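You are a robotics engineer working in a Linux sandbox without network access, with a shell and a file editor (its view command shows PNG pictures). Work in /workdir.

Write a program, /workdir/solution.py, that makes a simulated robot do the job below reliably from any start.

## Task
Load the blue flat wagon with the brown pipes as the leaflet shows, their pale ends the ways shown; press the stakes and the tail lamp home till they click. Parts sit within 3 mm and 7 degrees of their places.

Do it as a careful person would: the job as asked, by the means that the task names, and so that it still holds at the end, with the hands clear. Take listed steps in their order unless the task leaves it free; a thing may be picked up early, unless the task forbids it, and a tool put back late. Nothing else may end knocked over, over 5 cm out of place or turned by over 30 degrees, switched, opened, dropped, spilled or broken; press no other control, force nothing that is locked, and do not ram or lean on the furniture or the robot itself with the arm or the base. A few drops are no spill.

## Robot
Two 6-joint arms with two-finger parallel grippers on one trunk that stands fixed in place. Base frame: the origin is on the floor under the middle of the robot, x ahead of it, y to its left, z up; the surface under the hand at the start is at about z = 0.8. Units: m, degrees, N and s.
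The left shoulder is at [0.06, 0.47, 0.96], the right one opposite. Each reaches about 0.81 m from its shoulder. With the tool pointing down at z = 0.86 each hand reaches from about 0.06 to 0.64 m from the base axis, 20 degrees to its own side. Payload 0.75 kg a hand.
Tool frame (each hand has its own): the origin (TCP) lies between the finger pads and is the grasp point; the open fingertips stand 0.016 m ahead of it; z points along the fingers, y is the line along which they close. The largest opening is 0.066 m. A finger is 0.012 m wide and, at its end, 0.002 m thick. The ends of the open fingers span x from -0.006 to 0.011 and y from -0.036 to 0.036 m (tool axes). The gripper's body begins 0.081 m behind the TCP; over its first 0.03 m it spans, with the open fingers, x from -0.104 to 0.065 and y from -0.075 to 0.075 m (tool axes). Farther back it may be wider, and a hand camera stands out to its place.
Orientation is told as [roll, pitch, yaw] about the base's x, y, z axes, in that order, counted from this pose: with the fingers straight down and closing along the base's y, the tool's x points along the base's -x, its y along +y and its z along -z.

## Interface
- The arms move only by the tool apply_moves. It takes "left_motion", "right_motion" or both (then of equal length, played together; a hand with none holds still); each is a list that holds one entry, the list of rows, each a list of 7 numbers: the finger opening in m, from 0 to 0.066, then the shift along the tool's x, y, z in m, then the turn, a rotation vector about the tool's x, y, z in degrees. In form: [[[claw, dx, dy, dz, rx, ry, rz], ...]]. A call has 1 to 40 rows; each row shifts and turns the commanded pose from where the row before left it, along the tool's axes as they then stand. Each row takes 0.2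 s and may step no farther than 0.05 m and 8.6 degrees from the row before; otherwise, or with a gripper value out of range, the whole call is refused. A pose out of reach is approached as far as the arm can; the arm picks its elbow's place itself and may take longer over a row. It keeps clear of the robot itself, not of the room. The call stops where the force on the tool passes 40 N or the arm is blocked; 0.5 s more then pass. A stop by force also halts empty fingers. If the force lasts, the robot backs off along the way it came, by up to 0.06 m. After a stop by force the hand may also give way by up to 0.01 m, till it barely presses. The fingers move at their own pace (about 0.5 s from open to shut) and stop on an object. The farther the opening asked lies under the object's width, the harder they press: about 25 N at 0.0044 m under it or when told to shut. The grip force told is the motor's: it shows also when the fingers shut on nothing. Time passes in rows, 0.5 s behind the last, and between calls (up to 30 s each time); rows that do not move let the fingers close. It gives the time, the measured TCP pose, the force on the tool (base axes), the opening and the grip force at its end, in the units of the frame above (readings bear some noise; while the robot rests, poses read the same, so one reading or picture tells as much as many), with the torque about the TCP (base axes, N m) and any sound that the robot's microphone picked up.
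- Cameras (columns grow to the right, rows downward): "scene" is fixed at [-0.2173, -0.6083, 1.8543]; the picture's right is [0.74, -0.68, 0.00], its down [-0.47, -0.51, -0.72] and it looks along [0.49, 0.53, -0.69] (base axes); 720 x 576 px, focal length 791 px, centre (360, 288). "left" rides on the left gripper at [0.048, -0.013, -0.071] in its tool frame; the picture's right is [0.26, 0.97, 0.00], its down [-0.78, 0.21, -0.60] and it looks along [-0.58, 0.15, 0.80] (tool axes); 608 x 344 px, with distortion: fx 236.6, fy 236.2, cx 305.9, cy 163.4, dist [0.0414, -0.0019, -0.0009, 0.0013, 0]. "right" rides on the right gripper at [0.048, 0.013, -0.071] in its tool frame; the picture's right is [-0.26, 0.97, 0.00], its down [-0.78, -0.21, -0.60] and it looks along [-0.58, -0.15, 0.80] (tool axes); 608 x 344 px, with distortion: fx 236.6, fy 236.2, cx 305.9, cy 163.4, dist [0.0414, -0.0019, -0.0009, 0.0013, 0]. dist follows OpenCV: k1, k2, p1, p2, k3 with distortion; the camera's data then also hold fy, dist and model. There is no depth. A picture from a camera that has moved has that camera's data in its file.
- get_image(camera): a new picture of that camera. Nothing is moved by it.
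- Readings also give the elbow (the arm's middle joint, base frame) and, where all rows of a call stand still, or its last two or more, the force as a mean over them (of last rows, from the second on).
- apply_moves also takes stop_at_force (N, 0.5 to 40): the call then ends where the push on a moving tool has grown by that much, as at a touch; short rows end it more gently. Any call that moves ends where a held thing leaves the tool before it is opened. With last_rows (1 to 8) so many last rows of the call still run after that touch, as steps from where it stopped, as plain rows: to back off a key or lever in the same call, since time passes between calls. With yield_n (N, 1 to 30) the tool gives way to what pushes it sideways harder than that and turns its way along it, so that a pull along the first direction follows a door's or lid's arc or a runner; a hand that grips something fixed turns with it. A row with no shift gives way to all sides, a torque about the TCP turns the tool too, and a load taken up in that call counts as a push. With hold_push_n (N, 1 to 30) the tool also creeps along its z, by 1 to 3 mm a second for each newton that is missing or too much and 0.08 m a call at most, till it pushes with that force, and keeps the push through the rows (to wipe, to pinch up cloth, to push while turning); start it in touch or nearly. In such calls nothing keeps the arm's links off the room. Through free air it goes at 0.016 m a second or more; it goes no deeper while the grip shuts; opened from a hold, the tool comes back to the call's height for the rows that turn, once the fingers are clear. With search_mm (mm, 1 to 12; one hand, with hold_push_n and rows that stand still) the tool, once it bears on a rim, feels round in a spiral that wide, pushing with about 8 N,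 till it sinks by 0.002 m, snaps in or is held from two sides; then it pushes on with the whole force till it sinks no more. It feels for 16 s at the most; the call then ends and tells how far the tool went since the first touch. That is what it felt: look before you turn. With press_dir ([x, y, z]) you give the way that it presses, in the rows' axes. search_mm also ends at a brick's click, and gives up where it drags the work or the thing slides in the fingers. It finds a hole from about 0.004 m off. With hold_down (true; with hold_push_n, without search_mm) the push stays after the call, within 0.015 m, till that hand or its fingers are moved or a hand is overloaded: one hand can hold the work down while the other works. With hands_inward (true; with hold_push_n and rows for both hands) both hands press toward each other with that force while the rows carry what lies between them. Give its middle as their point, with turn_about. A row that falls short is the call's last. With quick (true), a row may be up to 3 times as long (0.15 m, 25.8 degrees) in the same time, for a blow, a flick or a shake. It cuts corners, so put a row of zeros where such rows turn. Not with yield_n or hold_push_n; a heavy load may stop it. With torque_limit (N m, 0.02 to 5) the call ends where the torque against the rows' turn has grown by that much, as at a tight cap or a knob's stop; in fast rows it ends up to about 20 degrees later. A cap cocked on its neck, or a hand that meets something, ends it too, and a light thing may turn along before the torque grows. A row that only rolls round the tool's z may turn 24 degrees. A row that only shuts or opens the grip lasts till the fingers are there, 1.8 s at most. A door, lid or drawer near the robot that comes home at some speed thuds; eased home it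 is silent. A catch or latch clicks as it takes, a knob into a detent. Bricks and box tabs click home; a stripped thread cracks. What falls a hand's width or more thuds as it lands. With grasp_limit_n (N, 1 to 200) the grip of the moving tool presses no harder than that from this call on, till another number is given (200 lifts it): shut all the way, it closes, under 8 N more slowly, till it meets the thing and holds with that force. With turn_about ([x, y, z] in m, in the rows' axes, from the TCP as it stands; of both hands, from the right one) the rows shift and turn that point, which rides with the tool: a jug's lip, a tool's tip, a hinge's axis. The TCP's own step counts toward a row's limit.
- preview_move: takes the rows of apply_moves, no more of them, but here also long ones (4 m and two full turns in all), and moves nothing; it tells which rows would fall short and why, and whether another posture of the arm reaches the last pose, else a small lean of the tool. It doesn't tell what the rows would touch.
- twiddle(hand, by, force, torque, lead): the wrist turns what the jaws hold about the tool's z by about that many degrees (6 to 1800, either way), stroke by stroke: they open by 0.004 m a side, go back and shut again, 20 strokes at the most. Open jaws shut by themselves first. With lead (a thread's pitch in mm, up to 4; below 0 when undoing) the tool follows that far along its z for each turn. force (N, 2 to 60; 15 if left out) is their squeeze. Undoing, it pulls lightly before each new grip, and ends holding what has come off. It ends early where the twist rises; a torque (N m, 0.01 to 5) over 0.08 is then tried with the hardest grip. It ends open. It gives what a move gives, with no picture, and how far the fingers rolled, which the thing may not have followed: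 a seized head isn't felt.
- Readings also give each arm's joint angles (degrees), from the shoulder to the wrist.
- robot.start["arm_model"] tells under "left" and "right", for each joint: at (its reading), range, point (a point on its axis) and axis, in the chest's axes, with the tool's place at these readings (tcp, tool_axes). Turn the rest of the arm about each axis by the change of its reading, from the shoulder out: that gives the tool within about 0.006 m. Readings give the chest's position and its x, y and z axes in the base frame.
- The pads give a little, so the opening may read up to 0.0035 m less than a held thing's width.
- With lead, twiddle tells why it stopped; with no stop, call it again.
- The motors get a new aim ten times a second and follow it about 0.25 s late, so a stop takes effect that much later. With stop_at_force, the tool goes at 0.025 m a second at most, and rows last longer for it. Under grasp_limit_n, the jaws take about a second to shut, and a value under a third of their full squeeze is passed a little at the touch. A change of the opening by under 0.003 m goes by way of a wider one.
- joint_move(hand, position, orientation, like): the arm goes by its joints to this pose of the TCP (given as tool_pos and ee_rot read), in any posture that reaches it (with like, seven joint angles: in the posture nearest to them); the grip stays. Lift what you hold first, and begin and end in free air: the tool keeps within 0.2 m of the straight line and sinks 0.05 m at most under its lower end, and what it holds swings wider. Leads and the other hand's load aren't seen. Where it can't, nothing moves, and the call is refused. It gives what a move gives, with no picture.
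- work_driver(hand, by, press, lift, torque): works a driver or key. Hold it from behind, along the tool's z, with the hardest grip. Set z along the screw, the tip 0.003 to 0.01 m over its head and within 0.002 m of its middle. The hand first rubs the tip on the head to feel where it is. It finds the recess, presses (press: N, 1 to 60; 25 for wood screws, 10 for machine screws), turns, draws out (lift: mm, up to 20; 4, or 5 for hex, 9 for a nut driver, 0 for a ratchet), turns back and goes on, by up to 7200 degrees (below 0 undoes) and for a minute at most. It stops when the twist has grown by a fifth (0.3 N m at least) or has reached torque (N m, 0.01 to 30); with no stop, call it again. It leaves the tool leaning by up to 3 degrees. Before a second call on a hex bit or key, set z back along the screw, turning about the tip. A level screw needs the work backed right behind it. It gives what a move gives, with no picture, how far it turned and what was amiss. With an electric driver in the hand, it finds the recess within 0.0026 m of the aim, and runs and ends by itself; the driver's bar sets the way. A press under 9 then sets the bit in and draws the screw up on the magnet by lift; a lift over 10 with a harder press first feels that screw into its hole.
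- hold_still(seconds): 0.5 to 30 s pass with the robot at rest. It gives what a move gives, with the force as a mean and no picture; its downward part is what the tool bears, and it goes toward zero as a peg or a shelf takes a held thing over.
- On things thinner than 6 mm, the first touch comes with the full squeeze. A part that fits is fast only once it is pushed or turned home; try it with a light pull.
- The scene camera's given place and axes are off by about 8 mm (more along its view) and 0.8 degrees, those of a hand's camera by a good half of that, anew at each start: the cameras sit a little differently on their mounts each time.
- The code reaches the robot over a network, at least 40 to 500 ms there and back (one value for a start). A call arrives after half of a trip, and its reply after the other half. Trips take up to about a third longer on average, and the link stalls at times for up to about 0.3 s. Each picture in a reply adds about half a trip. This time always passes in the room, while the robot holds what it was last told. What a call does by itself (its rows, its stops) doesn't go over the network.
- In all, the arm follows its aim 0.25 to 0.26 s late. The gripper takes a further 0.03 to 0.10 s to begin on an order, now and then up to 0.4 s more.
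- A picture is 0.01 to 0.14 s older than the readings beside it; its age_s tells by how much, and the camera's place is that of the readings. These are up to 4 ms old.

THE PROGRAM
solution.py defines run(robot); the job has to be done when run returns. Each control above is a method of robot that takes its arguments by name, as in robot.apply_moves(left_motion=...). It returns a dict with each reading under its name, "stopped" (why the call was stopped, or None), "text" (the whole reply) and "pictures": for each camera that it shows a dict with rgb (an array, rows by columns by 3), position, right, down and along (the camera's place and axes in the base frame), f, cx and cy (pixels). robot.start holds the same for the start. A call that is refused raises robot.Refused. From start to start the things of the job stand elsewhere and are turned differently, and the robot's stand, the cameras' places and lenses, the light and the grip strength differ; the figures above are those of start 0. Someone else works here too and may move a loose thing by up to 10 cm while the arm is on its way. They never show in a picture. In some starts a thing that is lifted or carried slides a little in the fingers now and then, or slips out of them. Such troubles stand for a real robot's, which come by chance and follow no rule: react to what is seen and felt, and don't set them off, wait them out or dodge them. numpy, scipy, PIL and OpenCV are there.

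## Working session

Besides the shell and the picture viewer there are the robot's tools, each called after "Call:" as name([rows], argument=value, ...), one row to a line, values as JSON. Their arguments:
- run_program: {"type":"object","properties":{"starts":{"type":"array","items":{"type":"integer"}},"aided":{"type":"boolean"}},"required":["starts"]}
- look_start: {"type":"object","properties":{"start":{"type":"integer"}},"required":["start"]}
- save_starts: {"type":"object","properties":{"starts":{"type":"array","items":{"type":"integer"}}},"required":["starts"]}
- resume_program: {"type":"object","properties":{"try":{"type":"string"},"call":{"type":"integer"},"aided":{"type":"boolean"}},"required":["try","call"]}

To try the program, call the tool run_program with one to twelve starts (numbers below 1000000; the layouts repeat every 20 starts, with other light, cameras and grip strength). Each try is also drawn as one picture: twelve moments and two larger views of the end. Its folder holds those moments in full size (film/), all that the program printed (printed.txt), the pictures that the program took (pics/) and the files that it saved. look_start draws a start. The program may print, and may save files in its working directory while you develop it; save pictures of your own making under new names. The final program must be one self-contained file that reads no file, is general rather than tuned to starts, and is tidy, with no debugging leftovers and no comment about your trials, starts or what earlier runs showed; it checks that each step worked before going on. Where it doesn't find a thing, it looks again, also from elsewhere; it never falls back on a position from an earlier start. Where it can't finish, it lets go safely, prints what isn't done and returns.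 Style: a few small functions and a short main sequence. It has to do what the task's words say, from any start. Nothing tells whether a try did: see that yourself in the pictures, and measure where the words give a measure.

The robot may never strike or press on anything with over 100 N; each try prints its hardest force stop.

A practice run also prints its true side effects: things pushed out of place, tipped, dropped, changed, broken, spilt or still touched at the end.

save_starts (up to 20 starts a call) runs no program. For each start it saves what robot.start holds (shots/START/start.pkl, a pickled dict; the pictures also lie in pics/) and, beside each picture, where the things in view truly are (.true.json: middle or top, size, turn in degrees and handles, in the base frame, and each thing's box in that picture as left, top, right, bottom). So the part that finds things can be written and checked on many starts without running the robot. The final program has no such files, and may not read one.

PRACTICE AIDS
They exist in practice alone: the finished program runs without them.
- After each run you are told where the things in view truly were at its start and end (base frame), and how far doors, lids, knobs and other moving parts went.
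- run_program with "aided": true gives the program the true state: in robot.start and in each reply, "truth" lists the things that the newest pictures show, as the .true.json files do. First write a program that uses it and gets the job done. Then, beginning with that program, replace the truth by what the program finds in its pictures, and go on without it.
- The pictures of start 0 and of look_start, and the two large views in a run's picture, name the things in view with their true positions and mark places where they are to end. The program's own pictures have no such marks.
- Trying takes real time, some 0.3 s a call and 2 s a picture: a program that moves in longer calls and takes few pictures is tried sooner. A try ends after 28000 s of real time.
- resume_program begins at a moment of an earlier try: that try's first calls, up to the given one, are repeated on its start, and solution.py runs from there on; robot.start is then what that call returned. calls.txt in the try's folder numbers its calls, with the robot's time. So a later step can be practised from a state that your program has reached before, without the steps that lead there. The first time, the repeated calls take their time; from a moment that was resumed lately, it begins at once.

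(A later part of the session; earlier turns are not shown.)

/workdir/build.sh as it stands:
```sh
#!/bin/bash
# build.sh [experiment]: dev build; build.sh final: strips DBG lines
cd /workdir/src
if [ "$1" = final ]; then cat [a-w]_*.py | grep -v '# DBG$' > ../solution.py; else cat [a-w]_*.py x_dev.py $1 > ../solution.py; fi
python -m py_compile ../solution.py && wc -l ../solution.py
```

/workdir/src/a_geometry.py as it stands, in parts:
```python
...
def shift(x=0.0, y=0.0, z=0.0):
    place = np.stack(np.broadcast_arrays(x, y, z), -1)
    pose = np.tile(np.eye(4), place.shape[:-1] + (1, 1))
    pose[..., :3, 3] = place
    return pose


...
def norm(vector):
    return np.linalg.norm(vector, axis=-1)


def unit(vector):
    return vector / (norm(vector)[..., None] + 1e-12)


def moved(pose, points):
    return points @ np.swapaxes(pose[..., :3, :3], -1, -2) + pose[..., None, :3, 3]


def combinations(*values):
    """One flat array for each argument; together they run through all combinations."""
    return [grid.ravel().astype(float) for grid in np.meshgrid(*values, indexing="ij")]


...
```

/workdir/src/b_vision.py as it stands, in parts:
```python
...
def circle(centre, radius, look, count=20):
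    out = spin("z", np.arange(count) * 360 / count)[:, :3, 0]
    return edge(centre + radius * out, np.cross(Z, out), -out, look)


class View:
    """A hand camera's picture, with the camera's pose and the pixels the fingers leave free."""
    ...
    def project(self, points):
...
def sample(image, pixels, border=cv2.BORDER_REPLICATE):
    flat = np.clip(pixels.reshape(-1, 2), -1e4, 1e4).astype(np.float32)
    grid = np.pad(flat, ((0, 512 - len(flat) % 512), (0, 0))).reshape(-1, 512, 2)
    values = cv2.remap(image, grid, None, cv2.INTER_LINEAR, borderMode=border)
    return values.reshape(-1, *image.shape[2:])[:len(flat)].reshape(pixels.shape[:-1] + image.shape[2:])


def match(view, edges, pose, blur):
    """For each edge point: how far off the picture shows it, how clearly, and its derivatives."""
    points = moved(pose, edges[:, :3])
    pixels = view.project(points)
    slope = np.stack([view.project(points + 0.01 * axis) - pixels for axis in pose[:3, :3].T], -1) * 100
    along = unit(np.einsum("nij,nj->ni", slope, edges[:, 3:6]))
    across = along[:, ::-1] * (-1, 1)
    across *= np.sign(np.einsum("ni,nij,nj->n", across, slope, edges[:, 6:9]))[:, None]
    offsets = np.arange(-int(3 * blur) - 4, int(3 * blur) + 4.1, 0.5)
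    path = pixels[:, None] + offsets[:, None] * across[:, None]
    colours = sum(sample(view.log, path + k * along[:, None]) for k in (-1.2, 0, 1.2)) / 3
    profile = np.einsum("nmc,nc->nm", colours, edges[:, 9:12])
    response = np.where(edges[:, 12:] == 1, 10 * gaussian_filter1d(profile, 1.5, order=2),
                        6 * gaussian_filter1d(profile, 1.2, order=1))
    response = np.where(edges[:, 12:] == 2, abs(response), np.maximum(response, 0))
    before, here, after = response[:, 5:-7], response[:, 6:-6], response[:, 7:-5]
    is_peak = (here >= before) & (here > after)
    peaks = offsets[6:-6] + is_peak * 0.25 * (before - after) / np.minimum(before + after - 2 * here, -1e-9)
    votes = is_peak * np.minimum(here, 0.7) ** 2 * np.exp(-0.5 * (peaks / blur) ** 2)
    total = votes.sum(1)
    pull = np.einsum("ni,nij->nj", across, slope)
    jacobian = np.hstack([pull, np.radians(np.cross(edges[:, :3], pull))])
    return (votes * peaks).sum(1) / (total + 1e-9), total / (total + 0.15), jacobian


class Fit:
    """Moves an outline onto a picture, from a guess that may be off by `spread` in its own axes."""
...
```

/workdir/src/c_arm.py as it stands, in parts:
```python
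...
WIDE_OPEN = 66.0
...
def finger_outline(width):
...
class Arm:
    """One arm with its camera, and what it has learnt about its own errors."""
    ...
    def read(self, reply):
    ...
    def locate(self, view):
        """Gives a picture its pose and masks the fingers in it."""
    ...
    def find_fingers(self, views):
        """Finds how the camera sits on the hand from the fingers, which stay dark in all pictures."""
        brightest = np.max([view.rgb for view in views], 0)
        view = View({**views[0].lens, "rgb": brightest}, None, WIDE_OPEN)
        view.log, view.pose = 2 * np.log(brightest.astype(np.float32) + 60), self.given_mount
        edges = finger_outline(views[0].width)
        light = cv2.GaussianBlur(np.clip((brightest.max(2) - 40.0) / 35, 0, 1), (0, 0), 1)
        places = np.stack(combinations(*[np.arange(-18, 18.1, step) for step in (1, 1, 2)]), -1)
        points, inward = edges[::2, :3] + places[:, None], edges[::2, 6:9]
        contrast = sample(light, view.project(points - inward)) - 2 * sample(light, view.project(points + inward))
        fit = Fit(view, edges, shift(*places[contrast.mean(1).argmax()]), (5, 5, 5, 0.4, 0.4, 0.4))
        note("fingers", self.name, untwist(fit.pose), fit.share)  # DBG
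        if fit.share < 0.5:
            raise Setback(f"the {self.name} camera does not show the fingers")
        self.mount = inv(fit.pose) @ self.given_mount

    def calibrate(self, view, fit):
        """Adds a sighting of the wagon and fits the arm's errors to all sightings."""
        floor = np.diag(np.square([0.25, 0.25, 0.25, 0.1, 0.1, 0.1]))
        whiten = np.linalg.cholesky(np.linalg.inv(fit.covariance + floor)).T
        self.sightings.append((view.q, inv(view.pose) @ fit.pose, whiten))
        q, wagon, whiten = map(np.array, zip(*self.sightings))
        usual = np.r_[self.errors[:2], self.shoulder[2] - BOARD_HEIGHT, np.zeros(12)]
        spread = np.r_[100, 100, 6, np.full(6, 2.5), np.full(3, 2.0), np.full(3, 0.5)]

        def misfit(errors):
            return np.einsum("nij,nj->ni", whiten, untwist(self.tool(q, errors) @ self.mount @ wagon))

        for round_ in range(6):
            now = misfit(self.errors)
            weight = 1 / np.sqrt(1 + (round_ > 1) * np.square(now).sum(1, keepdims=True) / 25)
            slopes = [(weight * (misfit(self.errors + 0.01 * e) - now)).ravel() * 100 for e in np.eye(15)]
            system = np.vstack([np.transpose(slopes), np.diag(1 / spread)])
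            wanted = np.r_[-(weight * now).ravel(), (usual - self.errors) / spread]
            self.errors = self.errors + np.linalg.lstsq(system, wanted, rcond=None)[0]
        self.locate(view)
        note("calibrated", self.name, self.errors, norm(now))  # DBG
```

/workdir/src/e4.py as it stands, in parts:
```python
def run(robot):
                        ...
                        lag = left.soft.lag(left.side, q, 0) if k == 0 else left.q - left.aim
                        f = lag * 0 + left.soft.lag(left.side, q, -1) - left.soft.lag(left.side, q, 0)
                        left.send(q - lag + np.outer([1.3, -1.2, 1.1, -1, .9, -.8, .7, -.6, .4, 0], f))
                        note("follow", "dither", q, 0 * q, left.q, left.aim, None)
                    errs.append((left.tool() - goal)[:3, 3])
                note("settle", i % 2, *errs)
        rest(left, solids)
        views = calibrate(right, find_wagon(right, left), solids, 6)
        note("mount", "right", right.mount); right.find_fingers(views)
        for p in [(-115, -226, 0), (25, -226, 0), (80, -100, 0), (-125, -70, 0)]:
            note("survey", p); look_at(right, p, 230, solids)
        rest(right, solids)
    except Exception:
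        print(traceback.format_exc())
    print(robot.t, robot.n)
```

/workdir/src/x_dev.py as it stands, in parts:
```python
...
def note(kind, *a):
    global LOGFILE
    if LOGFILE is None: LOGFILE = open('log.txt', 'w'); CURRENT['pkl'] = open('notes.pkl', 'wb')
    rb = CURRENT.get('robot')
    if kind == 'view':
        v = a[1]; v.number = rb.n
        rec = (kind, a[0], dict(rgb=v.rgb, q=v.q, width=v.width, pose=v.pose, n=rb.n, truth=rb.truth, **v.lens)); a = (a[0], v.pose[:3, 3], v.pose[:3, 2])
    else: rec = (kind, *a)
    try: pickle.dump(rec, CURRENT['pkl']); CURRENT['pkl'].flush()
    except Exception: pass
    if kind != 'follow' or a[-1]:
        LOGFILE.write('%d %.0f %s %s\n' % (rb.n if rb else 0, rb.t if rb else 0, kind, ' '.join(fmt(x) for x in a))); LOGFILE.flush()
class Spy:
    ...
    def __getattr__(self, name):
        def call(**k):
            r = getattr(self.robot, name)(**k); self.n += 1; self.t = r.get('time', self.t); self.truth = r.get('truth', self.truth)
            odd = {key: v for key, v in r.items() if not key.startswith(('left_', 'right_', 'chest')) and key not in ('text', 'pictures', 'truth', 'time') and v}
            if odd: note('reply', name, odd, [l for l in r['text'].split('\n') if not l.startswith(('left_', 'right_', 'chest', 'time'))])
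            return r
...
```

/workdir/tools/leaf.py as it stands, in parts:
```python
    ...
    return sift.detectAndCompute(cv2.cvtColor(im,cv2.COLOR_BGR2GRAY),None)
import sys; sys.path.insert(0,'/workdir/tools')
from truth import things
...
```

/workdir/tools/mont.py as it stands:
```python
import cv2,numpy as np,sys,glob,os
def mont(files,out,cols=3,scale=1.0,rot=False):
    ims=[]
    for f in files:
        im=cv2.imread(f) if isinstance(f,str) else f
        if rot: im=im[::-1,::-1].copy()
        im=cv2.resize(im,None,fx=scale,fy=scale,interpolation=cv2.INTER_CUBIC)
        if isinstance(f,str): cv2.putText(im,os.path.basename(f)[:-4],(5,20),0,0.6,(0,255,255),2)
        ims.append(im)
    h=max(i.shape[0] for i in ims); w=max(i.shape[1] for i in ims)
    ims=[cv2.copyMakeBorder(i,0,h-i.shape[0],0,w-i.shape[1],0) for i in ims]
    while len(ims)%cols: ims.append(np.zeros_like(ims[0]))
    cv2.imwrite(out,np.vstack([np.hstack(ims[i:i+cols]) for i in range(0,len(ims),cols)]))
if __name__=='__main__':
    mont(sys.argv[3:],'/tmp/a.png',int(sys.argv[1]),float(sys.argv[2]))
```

Call:
run_program(starts=[0,8,11,13], aided=true)

```text
start 0: the program ran to its end; ended at 49 s after 23 calls; force stops 0; side effects: none; picture: runs/007_start0/film.png
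truly, at the start (base frame, m): brown pipe middle [0.33, -0.13, 0.83], turned -90.0 degrees; brown pipe middle [0.377, -0.13, 0.83], turned -90.0 degrees; wooden saddle middle [0.568, 0.113, 0.82], turned 28.0 degrees; wooden saddle middle [0.349, 0.04, 0.82], turned -85.0 degrees; brown pipe middle [0.424, -0.13, 0.83], turned -90.0 degrees; brown pipe middle [0.471, -0.13, 0.83], turned -90.0 degrees; wooden saddle middle [0.544, 0.012, 0.82], turned 2.0 degrees; wooden saddle middle [0.396, -0.017, 0.82], turned 89.0 degrees; brown pipe middle [0.518, -0.13, 0.83], turned -90.0 degrees; brown pipe middle [0.565, -0.13, 0.83], turned -90.0 degrees; yellow stake middle [0.35, 0.325, 0.854], turned -90.0 degrees; yellow stake middle [0.35, 0.279, 0.854], turned -90.0 degrees; yellow stake middle [0.35, 0.233, 0.854], turned -90.0 degrees; yellow stake middle [0.35, 0.187, 0.854], turned -90.0 degrees; red tail lamp middle [0.361, 0.438, 0.826], turned 168.0 degrees; blue flat wagon middle [0.492, 0.096, 0.855], turned -90.0 degrees
truly, at the end (base frame, m): brown pipe middle [0.33, -0.13, 0.83], turned -90.0 degrees; brown pipe middle [0.377, -0.13, 0.83], turned -90.0 degrees; wooden saddle middle [0.568, 0.113, 0.82], turned 28.0 degrees; wooden saddle middle [0.349, 0.04, 0.82], turned -85.0 degrees; brown pipe middle [0.424, -0.13, 0.83], turned -90.0 degrees; brown pipe middle [0.471, -0.13, 0.83], turned -90.0 degrees; wooden saddle middle [0.544, 0.012, 0.82], turned 2.0 degrees; wooden saddle middle [0.396, -0.017, 0.82], turned 89.0 degrees; brown pipe middle [0.518, -0.13, 0.83], turned -90.0 degrees; brown pipe middle [0.565, -0.13, 0.83], turned -90.0 degrees; yellow stake middle [0.35, 0.325, 0.854], turned -90.0 degrees; yellow stake middle [0.35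, 0.279, 0.854], turned -90.0 degrees; yellow stake middle [0.35, 0.233, 0.854], turned -90.0 degrees; yellow stake middle [0.35, 0.187, 0.854], turned -90.0 degrees; red tail lamp middle [0.361, 0.438, 0.826], turned 168.0 degrees; blue flat wagon middle [0.492, 0.096, 0.855], turned -90.0 degrees
Traceback (most recent call last):
  File "solution.py", line 717, in run
    note("mount", "left", left.mount); left.find_fingers(views)
                                       ~~~~~~~~~~~~~~~~~^^^^^^^
  File "solution.py", line 440, in find_fingers
    raise Setback(f"the {self.name} camera does not show the fingers")
<run_path>.Setback: the left camera does not show the fingers

48.6 23

start 8: the program ran to its end; ended at 57 s after 23 calls; force stops 0; side effects: none; picture: runs/007_start8/film.png
truly, at the start (base frame, m): brown pipe middle [0.38, -0.03, 0.83], turned -90.0 degrees; brown pipe middle [0.427, -0.03, 0.83], turned -90.0 degrees; wooden saddle middle [0.479, 0.26, 0.82], turned -160.0 degrees; wooden saddle middle [0.628, 0.191, 0.82], turned -149.0 degrees; brown pipe middle [0.474, -0.03, 0.83], turned -90.0 degrees; brown pipe middle [0.521, -0.03, 0.83], turned -90.0 degrees; wooden saddle middle [0.398, 0.214, 0.82], turned -46.0 degrees; wooden saddle middle [0.388, 0.083, 0.82], turned -108.0 degrees; brown pipe middle [0.568, -0.03, 0.83], turned -90.0 degrees; brown pipe middle [0.615, -0.03, 0.83], turned -90.0 degrees; yellow stake middle [0.4, 0.425, 0.854], turned -90.0 degrees; yellow stake middle [0.4, 0.379, 0.854], turned -90.0 degrees; yellow stake middle [0.4, 0.333, 0.854], turned -90.0 degrees; yellow stake middle [0.4, 0.287, 0.854], turned -90.0 degrees; red tail lamp middle [0.38, 0.518, 0.826], turned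 18.0 degrees; signal arm middle [0.661, -0.058, 1.0], turned to -0.0 degrees (shut 0.0, open 45.0)
truly, at the end (base frame, m): brown pipe middle [0.38, -0.03, 0.83], turned -90.0 degrees; brown pipe middle [0.427, -0.03, 0.83], turned -90.0 degrees; wooden saddle middle [0.479, 0.26, 0.82], turned -160.0 degrees; wooden saddle middle [0.628, 0.191, 0.82], turned -149.0 degrees; brown pipe middle [0.474, -0.03, 0.83], turned -90.0 degrees; brown pipe middle [0.521, -0.03, 0.83], turned -90.0 degrees; wooden saddle middle [0.398, 0.214, 0.82], turned -46.0 degrees; wooden saddle middle [0.388, 0.083, 0.82], turned -108.0 degrees; brown pipe middle [0.568, -0.03, 0.83], turned -90.0 degrees; brown pipe middle [0.615, -0.03, 0.83], turned -90.0 degrees; yellow stake middle [0.4, 0.425, 0.854], turned -90.0 degrees; yellow stake middle [0.4, 0.379, 0.854], turned -90.0 degrees; yellow stake middle [0.4, 0.333, 0.854], turned -90.0 degrees; yellow stake middle [0.4, 0.287, 0.854], turned -90.0 degrees; red tail lamp middle [0.38, 0.518, 0.826], turned 18.0 degrees; blue flat wagon second wheelset middle [0.542, 0.129, 0.837], turned to 0.0 degrees (shut 0.0, open 360.0)
truly, parts that move: signal arm turns from 0 (shut) to 45 (open) degrees: -0 at the start, -0 to -0 on the way, -0 at the end; blue flat wagon second wheelset turns from 0 (shut) to 360 (open) degrees: 0 at the start, 0 to 0 on the way, 0 at the end
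Traceback (most recent call last):
  File "solution.py", line 717, in run
    note("mount", "left", left.mount); left.find_fingers(views)
                                       ~~~~~~~~~~~~~~~~~^^^^^^^
  File "solution.py", line 440, in find_fingers
    raise Setback(f"the {self.name} camera does not show the fingers")
<run_path>.Setback: the left camera does not show the fingers

56.4 23

start 11: the program ran to its end; ended at 48 s after 23 calls; force stops 0; side effects: none; picture: runs/007_start11/film.png
truly, at the start (base frame, m): brown pipe middle [0.43, -0.13, 0.83], turned -90.0 degrees; brown pipe middle [0.477, -0.13, 0.83], turned -90.0 degrees; wooden saddle middle [0.433, 0.137, 0.82], turned 100.0 degrees; wooden saddle middle [0.464, 0.08, 0.82], turned -90.0 degrees; brown pipe middle [0.524, -0.13, 0.83], turned -90.0 degrees; brown pipe middle [0.571, -0.13, 0.83], turned -90.0 degrees; wooden saddle middle [0.464, 0.032, 0.82], turned -90.0 degrees; wooden saddle middle [0.464, -0.016, 0.82], turned -90.0 degrees; brown pipe middle [0.618, -0.13, 0.83], turned -90.0 degrees; brown pipe middle [0.665, -0.13, 0.83], turned -90.0 degrees; yellow stake middle [0.45, 0.325, 0.854], turned -90.0 degrees; yellow stake middle [0.45, 0.279, 0.854], turned -90.0 degrees; yellow stake middle [0.45, 0.233, 0.854], turned -90.0 degrees; yellow stake middle [0.45, 0.187, 0.854], turned -90.0 degrees; red tail lamp middle [0.475, 0.466, 0.826], turned 26.0 degrees; blue flat wagon middle [0.592, 0.096, 0.855], turned -90.0 degrees
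truly, at the end (base frame, m): brown pipe middle [0.43, -0.13, 0.83], turned -90.0 degrees; brown pipe middle [0.477, -0.13, 0.83], turned -90.0 degrees; wooden saddle middle [0.433, 0.137, 0.82], turned 100.0 degrees; wooden saddle middle [0.464, 0.08, 0.82], turned -90.0 degrees; brown pipe middle [0.524, -0.13, 0.83], turned -90.0 degrees; brown pipe middle [0.571, -0.13, 0.83], turned -90.0 degrees; wooden saddle middle [0.464, 0.032, 0.82], turned -90.0 degrees; wooden saddle middle [0.464, -0.016, 0.82], turned -90.0 degrees; brown pipe middle [0.618, -0.13, 0.83], turned -90.0 degrees; brown pipe middle [0.665, -0.13, 0.83], turned -90.0 degrees; yellow stake middle [0.45, 0.325, 0.854], turned -90.0 degrees; yellow stake middle [0.45, 0.279, 0.854], turned -90.0 degrees; yellow stake middle [0.45, 0.233, 0.854], turned -90.0 degrees; yellow stake middle [0.45, 0.187, 0.854], turned -90.0 degrees; red tail lamp middle [0.475, 0.466, 0.826], turned 26.0 degrees; blue flat wagon middle [0.592, 0.096, 0.855], turned -90.0 degrees
Traceback (most recent call last):
  File "solution.py", line 717, in run
    note("mount", "left", left.mount); left.find_fingers(views)
                                       ~~~~~~~~~~~~~~~~~^^^^^^^
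  File "solution.py", line 440, in find_fingers
    raise Setback(f"the {self.name} camera does not show the fingers")
<run_path>.Setback: the left camera does not show the fingers

48.0 23

start 13: the program ran to its end; ended at 60 s after 24 calls; force stops 0; side effects: none; picture: runs/007_start13/film.png
truly, at the start (base frame, m): brown pipe middle [0.38, -0.13, 0.83], turned -90.0 degrees; brown pipe middle [0.427, -0.13, 0.83], turned -90.0 degrees; wooden saddle middle [0.453, 0.143, 0.82], turned 67.0 degrees; wooden saddle middle [0.414, 0.08, 0.82], turned -90.0 degrees; brown pipe middle [0.474, -0.13, 0.83], turned -90.0 degrees; brown pipe middle [0.521, -0.13, 0.83], turned -90.0 degrees; wooden saddle middle [0.39, 0.017, 0.82], turned 99.0 degrees; wooden saddle middle [0.414, -0.016, 0.82], turned -90.0 degrees; brown pipe middle [0.635, 0.044, 0.825], turned 74.0 degrees; brown pipe middle [0.629, -0.153, 0.825], turned -35.0 degrees; yellow stake middle [0.4, 0.325, 0.854], turned -90.0 degrees; yellow stake middle [0.4, 0.279, 0.854], turned -90.0 degrees; yellow stake middle [0.4, 0.233, 0.854], turned -90.0 degrees; yellow stake middle [0.4, 0.187, 0.854], turned -90.0 degrees; red tail lamp middle [0.409, 0.423, 0.826], turned -15.0 degrees; blue flat wagon middle [0.542, 0.096, 0.855], turned -90.0 degrees
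truly, at the end (base frame, m): brown pipe middle [0.38, -0.13, 0.83], turned -90.0 degrees; brown pipe middle [0.427, -0.13, 0.83], turned -90.0 degrees; wooden saddle middle [0.453, 0.143, 0.82], turned 67.0 degrees; wooden saddle middle [0.414, 0.08, 0.82], turned -90.0 degrees; brown pipe middle [0.474, -0.13, 0.83], turned -90.0 degrees; brown pipe middle [0.521, -0.13, 0.83], turned -90.0 degrees; wooden saddle middle [0.39, 0.017, 0.82], turned 99.0 degrees; wooden saddle middle [0.414, -0.016, 0.82], turned -90.0 degrees; brown pipe middle [0.635, 0.044, 0.825], turned 74.0 degrees; brown pipe middle [0.629, -0.153, 0.825], turned -35.0 degrees; yellow stake middle [0.4, 0.325, 0.854], turned -90.0 degrees; yellow stake middle [0.4, 0.279, 0.854], turned -90.0 degrees; yellow stake middle [0.4, 0.233, 0.854], turned -90.0 degrees; yellow stake middle [0.4, 0.187, 0.854], turned -90.0 degrees; red tail lamp middle [0.409, 0.423, 0.826], turned -15.0 degrees; blue flat wagon middle [0.542, 0.096, 0.855], turned -90.0 degrees
Traceback (most recent call last):
  File "solution.py", line 717, in run
    note("mount", "left", left.mount); left.find_fingers(views)
                                       ~~~~~~~~~~~~~~~~~^^^^^^^
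  File "solution.py", line 440, in find_fingers
    raise Setback(f"the {self.name} camera does not show the fingers")
<run_path>.Setback: the left camera does not show the fingers

59.5 24
```

```bash
cd /workdir && cat > tools/dv.py <<'E'
import sys,pickle,glob,os,time
sys.path.insert(0,'/workdir/tools')
from mont import mont
src=''.join(open(f).read() for f in sorted(glob.glob('/workdir/src/[a-w]_*.py')))
def note(*a): pass
exec(compile(src,'/tmp/lib_src.py','exec')); open('/tmp/lib_src.py','w').write(src)
np.set_printoptions(suppress=True,linewidth=200,precision=2)
Wm={0:(.492,.096),1:(.492,.096),4:(.492,.096),6:(.492,.096),7:(.492,.096),12:(.492,.096),18:(.492,.096),2:(.542,.146),15:(.542,.146),3:(.442,.096),5:(.442,.096),9:(.442,.096),10:(.442,.096),16:(.442,.096),8:(.542,.196),11:(.592,.096),13:(.542,.096),14:(.442,.146),19:(.442,.146),17:(.492,.146)}
def origin(s): return np.r_[Wm[s%20],.814]*1000
def notes(run):
    out=[]; f=open(f'/workdir/runs/{run}/notes.pkl','rb')
    while True:
        try: out.append(pickle.load(f))
        except EOFError: return out
class Stub:
    def __init__(s,n): s.start=pickle.load(open(f'/workdir/shots/{n%20}/start.pkl','rb'))
def mkview(d):
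    v=View(d,d['q'],d['width']); v.pose=d['pose']; v.n=d['n']; v.truth=d['truth']; return v
def load(run,final=True):
    """arms (with last calibration) and views {call number: view}"""
    s=int(run.split('start')[1]); A={h:Arm(Stub(s),h) for h in('left','right')}; V={}; N=notes(run)
    for r in N:
        if r[0]=='calibrated': A[r[1]].errors=r[2]
        if r[0]=='mount': A[r[1]].mount=r[2]
        if r[0]=='view':
            v=mkview(r[2]); v.arm=r[1]; V[v.n]=v; v.pose0=v.pose
    for v in V.values():
        A[v.arm].locate(v)
        if not final: v.pose=v.pose0
    return A,V,N
def dots(v,pts,im=None,k=2,col=(0,255,0),r=1):
    if im is None: im=cv2.resize(v.rgb[:,:,::-1],None,fx=k,fy=k,interpolation=cv2.INTER_CUBIC)
    for u in v.project(np.reshape(pts,(-1,3))):
        if abs(u).max()<3000: cv2.circle(im,tuple(((u+.5)*k-.5).round().astype(int).tolist()),r,col,-1)
    return im
def wire(v,solids,im=None,k=2,col=(0,255,0)):
    if im is None: im=cv2.resize(v.rgb[:,:,::-1],None,fx=k,fy=k,interpolation=cv2.INTER_CUBIC)
    for s in solids:
        L=[]; t=np.linspace(-1,1,24)
        if s.is_round:
            for z in(-1,1): L.append(np.c_[np.cos(t*np.pi),np.sin(t*np.pi),t*0+z])
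            for a,b in((1,0),(0,1),(-1,0),(0,-1)): L.append(np.c_[t*0+a,t*0+b,t])
        else:
            for i in range(3):
                for a in(-1,1):
                    for b in(-1,1): L.append(np.roll(np.c_[t,t*0+a,t*0+b],i,1))
        for l in L:
            P=moved(s.pose,l*s.half); c=(P-v.pose[:3,3])@v.pose[:3,:3]; P=P[(c[:,2]>10)&(norm(c[:,:2])<2*c[:,2])]
            if len(P)>1: cv2.polylines(im,[((v.project(P)+.5)*k-.5).round().astype(np.int32)],False,col,1)
    return im
def label(im,t): cv2.putText(im,str(t),(5,20),0,0.6,(0,255,255),2); return im
E
sed -i 's/^        self.mount = inv(fit.pose) @ self.given_mount/&\n        note("mount", self.name, self.mount)  # DBG/' src/c_arm.py
sed -i "s/if kind != 'follow' or a\[-1\]:/if kind != 'mount' and (kind != 'follow' or a[-1]):/" src/x_dev.py
grep -v view runs/007_start0/log.txt | cut -c1-220
python - <<'E'
import sys; sys.path.insert(0,'tools')
from dv import *
ims=[]
for s in (0,8,11):
    A,V,N=load(f'007_start{s}'); a=np.array([v.rgb for v in V.values()])
    ims+=[a.max(0)[:,:,::-1],np.percentile(a,65,axis=0).astype(np.uint8)[:,:,::-1],list(V.values())[-1].rgb[:,:,::-1]]
mont(ims,'/tmp/a.png',3,0.8)
E
```

```text
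3 5 reply apply_moves {"right joints allow a turn about the tool's z of": [150.0, -190.0]} ["right joints allow a turn about the tool's z of: [150.0, -190.0]"]
5 7 reply apply_moves {"left joints allow a turn about the tool's z of": [240.0, -100.0]} ["left joints allow a turn about the tool's z of: [240.0, -100.0]"]
6 7 fingers left [8.49 -6.75 -13.68 0.15 0.17 -0.62] 0.63
6 7 search [485.67 124.95 -22.69 2.64 3.32 0.58] 296.91 0.48 0.55
6 7 calibrated left [-447.87 365.70 144.92 0.24 -0.69 -0.93 -1.69 -1.92 0.05 0.05 0.01 0.11 0.05 -0.10 -0.00] [0.41]
7 13 reply apply_moves {"left joints allow a turn about the tool's z of": [300.0, -40.0]} ["left joints allow a turn about the tool's z of: [300.0, -40.0]"]
8 13 search [-6.38 -5.59 1.42 -0.20 -0.46 -0.53] 358.34 0.60 0.55
8 13 wagon [-6.38 -5.64 1.43 -0.26 -0.46 -0.53] 347.07 0.60
8 13 calibrated left [-453.83 368.77 148.33 -0.52 0.22 -1.25 -1.87 -2.66 -0.45 1.53 -1.25 -0.40 0.20 0.03 0.02] [0.55 0.92]
9 17 reply apply_moves {"left joints allow a turn about the tool's z of": [310.0, -30.0]} ["left joints allow a turn about the tool's z of: [310.0, -30.0]"]
10 17 search [1.19 1.45 -0.90 0.12 -0.30 0.12] 350.05 0.61 0.56
10 17 wagon [1.15 1.44 -0.88 0.12 -0.27 0.12] 348.84 0.61
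10 17 calibrated left [-455.00 371.20 148.11 -0.39 0.65 -1.69 -2.03 -2.85 -0.36 2.42 -0.76 -1.96 0.04 0.11 0.01] [0.77 1.30 1.40]
11 20 reply apply_moves {"left joints allow a turn about the tool's z of": [300.0, -50.0]} ["left joints allow a turn about the tool's z of: [300.0, -50.0]"]
12 20 search [1.82 -1.56 1.60 -0.11 -1.02 -0.08] 376.36 0.67 0.72
12 20 wagon [1.81 -1.56 1.59 -0.11 -1.01 -0.09] 370.11 0.67
12 20 calibrated left [-450.58 373.94 148.90 0.25 0.35 -0.79 -2.13 -3.31 0.31 1.95 -2.31 -2.98 0.02 0.03 -0.01] [0.61 1.25 1.78 1.08]
13 31 reply apply_moves {"left joints allow a turn about the tool's z of": [90.0, -250.0]} ["left joints allow a turn about the tool's z of: [90.0, -250.0]"]
14 33 reply apply_moves {"left joints allow a turn about the tool's z of": [60.0, -280.0]} ["left joints allow a turn about the tool's z of: [60.0, -280.0]"]
15 33 wagon [1.50 1.91 -0.74 0.16 -0.64 -0.05] 229.25 0.65
15 33 calibrated left [-445.82 374.38 146.35 0.58 0.05 -0.57 -1.95 -3.07 0.63 1.14 -2.87 -5.12 0.12 -0.03 -0.02] [0.86 1.59 1.87 0.78 1.11]
16 36 reply apply_moves {"left joints allow a turn about the tool's z of": [70.0, -270.0]} ["left joints allow a turn about the tool's z of: [70.0, -270.0]"]
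17 36 wagon [1.47 -0.69 0.83 -0.17 -0.63 -0.03] 353.39 0.60
17 36 calibrated left [-444.03 375.02 146.57 0.71 -0.05 -0.34 -1.84 -3.13 0.75 1.52 -3.15 -5.28 0.16 -0.23 -0.03] [0.89 1.94 2.10 0.59 0.48 0.96]
18 39 reply apply_moves {"left joints allow a turn about the tool's z of": [50.0, -290.0]} ["left joints allow a turn about the tool's z of: [50.0, -290.0]"]
19 39 wagon [-0.88 -0.95 0.67 0.07 0.53 -0.32] 277.44 0.53
19 39 calibrated left [-445.16 373.74 145.46 0.58 -0.01 -0.39 -1.93 -3.12 0.68 1.84 -3.49 -6.32 0.05 -0.18 -0.03] [0.66 1.58 1.58 1.22 1.11 1.31 1.52]
20 45 reply apply_moves {"left joints allow a turn about the tool's z of": [170.0, -180.0]} ["left joints allow a turn about the tool's z of: [170.0, -180.0]"]
21 45 wagon [-0.34 -0.75 0.28 -0.17 -0.02 -0.07] 361.94 0.61
21 45 calibrated left [-445.95 372.96 145.55 0.47 0.05 -0.43 -1.95 -3.11 0.60 1.78 -3.45 -6.60 -0.00 -0.13 -0.02] [0.47 1.20 1.77 1.74 1.29 1.68 0.99 1.20]
22 49 reply apply_moves {"left joints allow a turn about the tool's z of": [180.0, -160.0]} ["left joints allow a turn about the tool's z of: [180.0, -160.0]"]
23 49 wagon [-0.37 -0.03 -0.21 -0.00 -0.11 -0.12] 302.97 0.54
23 49 calibrated left [-446.06 373.11 145.94 0.46 0.09 -0.46 -1.93 -3.12 0.60 1.71 -3.41 -6.41 0.01 -0.13 -0.02] [0.53 1.16 1.88 1.65 1.44 1.73 1.18 1.33 0.85]
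23 49 mount left [0.24 -0.78 -0.58 39.50 0.97 0.19 0.15 -5.66 -0.00 -0.60 0.80 -56.27 0.00 0.00 0.00 1.00]
23 49 fingers left [4.89 -3.54 -12.00 -0.05 0.20 -0.07] 0.41
```

View /tmp/a.png

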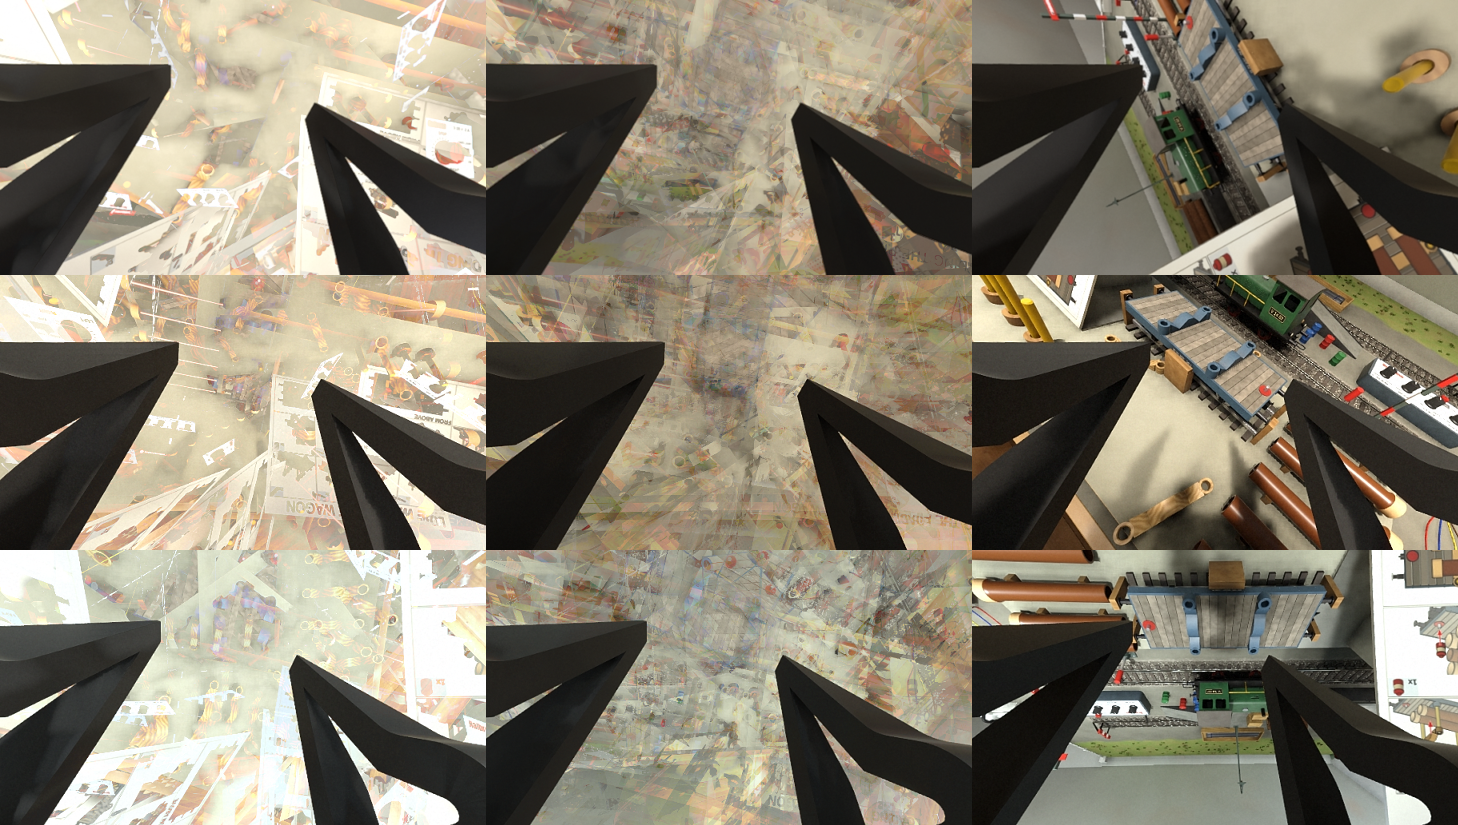

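```bash
cd /workdir/src && python - <<'E'
s=open('b_vision.py').read()
old=s[s.index('def match('):s.index('    offsets = np.arange(-int(3')]
new='''def trace(view, edges, pose):
    """Edge points in the picture: pixels, pixels per mm of shift, and the ways along and inward."""
    points = moved(pose, edges[:, :3])
    pixels = view.project(points)
    slope = np.stack([view.project(points + 0.01 * axis) - pixels for axis in pose[:3, :3].T], -1) * 100
    along = unit(np.einsum("nij,nj->ni", slope, edges[:, 3:6]))
    across = along[:, ::-1] * (-1, 1)
    return pixels, slope, along, across * np.sign(np.einsum("ni,nij,nj->n", across, slope, edges[:, 6:9]))[:, None]


def match(view, edges, pose, blur):
    """For each edge point: how far off the picture shows it, how clearly, and its derivatives."""
    pixels, slope, along, across = trace(view, edges, pose)
'''
open('b_vision.py','w').write(s.replace(old,new))
s=open('c_arm.py').read()
old=s[s.index('        brightest = np.max'):s.index('        note("fingers"')]
new='''        mean = np.mean([view.rgb for view in views], 0).astype(np.float32)
        view = View({**views[0].lens, "rgb": mean}, None, WIDE_OPEN)
        view.log, view.pose = 2 * np.log(mean + 80), self.given_mount
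        edges = finger_outline(WIDE_OPEN)
        light = cv2.GaussianBlur(np.clip((mean.max(2) - 35) / 35, 0, 1), (0, 0), 1)
        places = np.stack(combinations(*[np.arange(-18, 18.1, step) for step in (1, 1, 2)]), -1)
        pixels, inward = view.project(edges[::2, :3] + places[:, None]), trace(view, edges[::2], np.eye(4))[3]
        contrast = sample(light, pixels - 3 * inward) - 2 * sample(light, pixels + 3 * inward)
        fit = Fit(view, edges, shift(*places[contrast.mean(1).argmax()]), (5, 5, 5, 0.4, 0.4, 0.4))
'''
open('c_arm.py','w').write(s.replace(old,new))
s=open('x_dev.py').read()
s=s.replace("""key.startswith(('left_', 'right_', 'chest'))""","""key.startswith(('left', 'right', 'chest'))""").replace("""l.startswith(('left_', 'right_', 'chest', 'time'))""","""l.startswith(('left_', 'right_', 'chest', 'time', 'left joints', 'right joints'))""")
open('x_dev.py','w').write(s)
E
cd ..; python - <<'E'
import sys; sys.path.insert(0,'tools')
import dv
from dv import *
dv.note=lambda *a:print(*a[1:]) if a[0]=='fingers' else None
for s in (0,8,11,13):
    A,V,N=load(f'007_start{s}'); V=list(V.values()); print(s,[round(v.width,1) for v in V],[r[2][9:12] + [x for x in N if x[0]=='fingers'][0][2][:3] for r in N if r[0]=='calibrated'][-1])
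    for n in(1,2,10): A['left'].find_fingers(V[:n])
E
```

```text
0 [66.0, 66.0, 66.0, 66.0, 66.0, 66.0, 66.0, 66.0, 66.0, 66.0] [ 10.21 -10.15 -20.09]
left [ 6.19 -3.09 -5.79  0.15  0.2   0.59] 0.7350348292705655
left [ 6.17 -3.1  -5.75  0.15  0.2   0.58] 0.7619825275698163
left [ 6.17 -3.14 -5.67  0.11  0.22  0.53] 0.7633540836333141
8 [66.0, 66.0, 66.0, 66.0, 66.0, 66.0, 66.0, 66.0, 66.0, 66.0] [ 6.46  0.43 -3.6 ]
left [ 6.6   0.11 -5.35 -0.08 -0.05  0.22] 0.7444182421112567
left [ 6.61  0.12 -5.37 -0.08  0.03  0.24] 0.7578020456702215
left [ 6.61  0.11 -5.37 -0.08  0.02  0.23] 0.7615450493639959
11 [66.0, 66.0, 66.0, 66.0, 66.0, 66.0, 66.0, 66.0, 66.0, 66.0] [ 0.42 -7.56 -0.2 ]
left [ 0.77 -8.05 -0.89  0.52  0.17  0.16] 0.7595785407498752
left [ 0.77 -8.05 -0.91  0.54  0.17  0.18] 0.761712531982111
left [ 0.77 -8.07 -0.88  0.49  0.15  0.14] 0.7624055353581289
13 [66.0, 66.0, 66.0, 66.0, 66.0, 66.0, 66.0, 66.0, 66.0, 66.0] [ 1.33 -1.66  3.93]
left [ 1.47 -2.08  3.83 -0.23  0.28  0.04] 0.7557759148008254
left [ 1.47 -2.08  3.86 -0.21  0.22  0.01] 0.7618827240094321
left [ 1.5  -2.08  3.92 -0.23  0.29 -0.  ] 0.7639403926619563
```

```bash
cd /workdir && sed -i 's/note("mount", "left", left.mount); left.find_fingers(views)//; s/note("mount", "right", right.mount); right.find_fingers(views)//' src/e4.py && ./build.sh e4.py
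```

```text
749 ../solution.py
```

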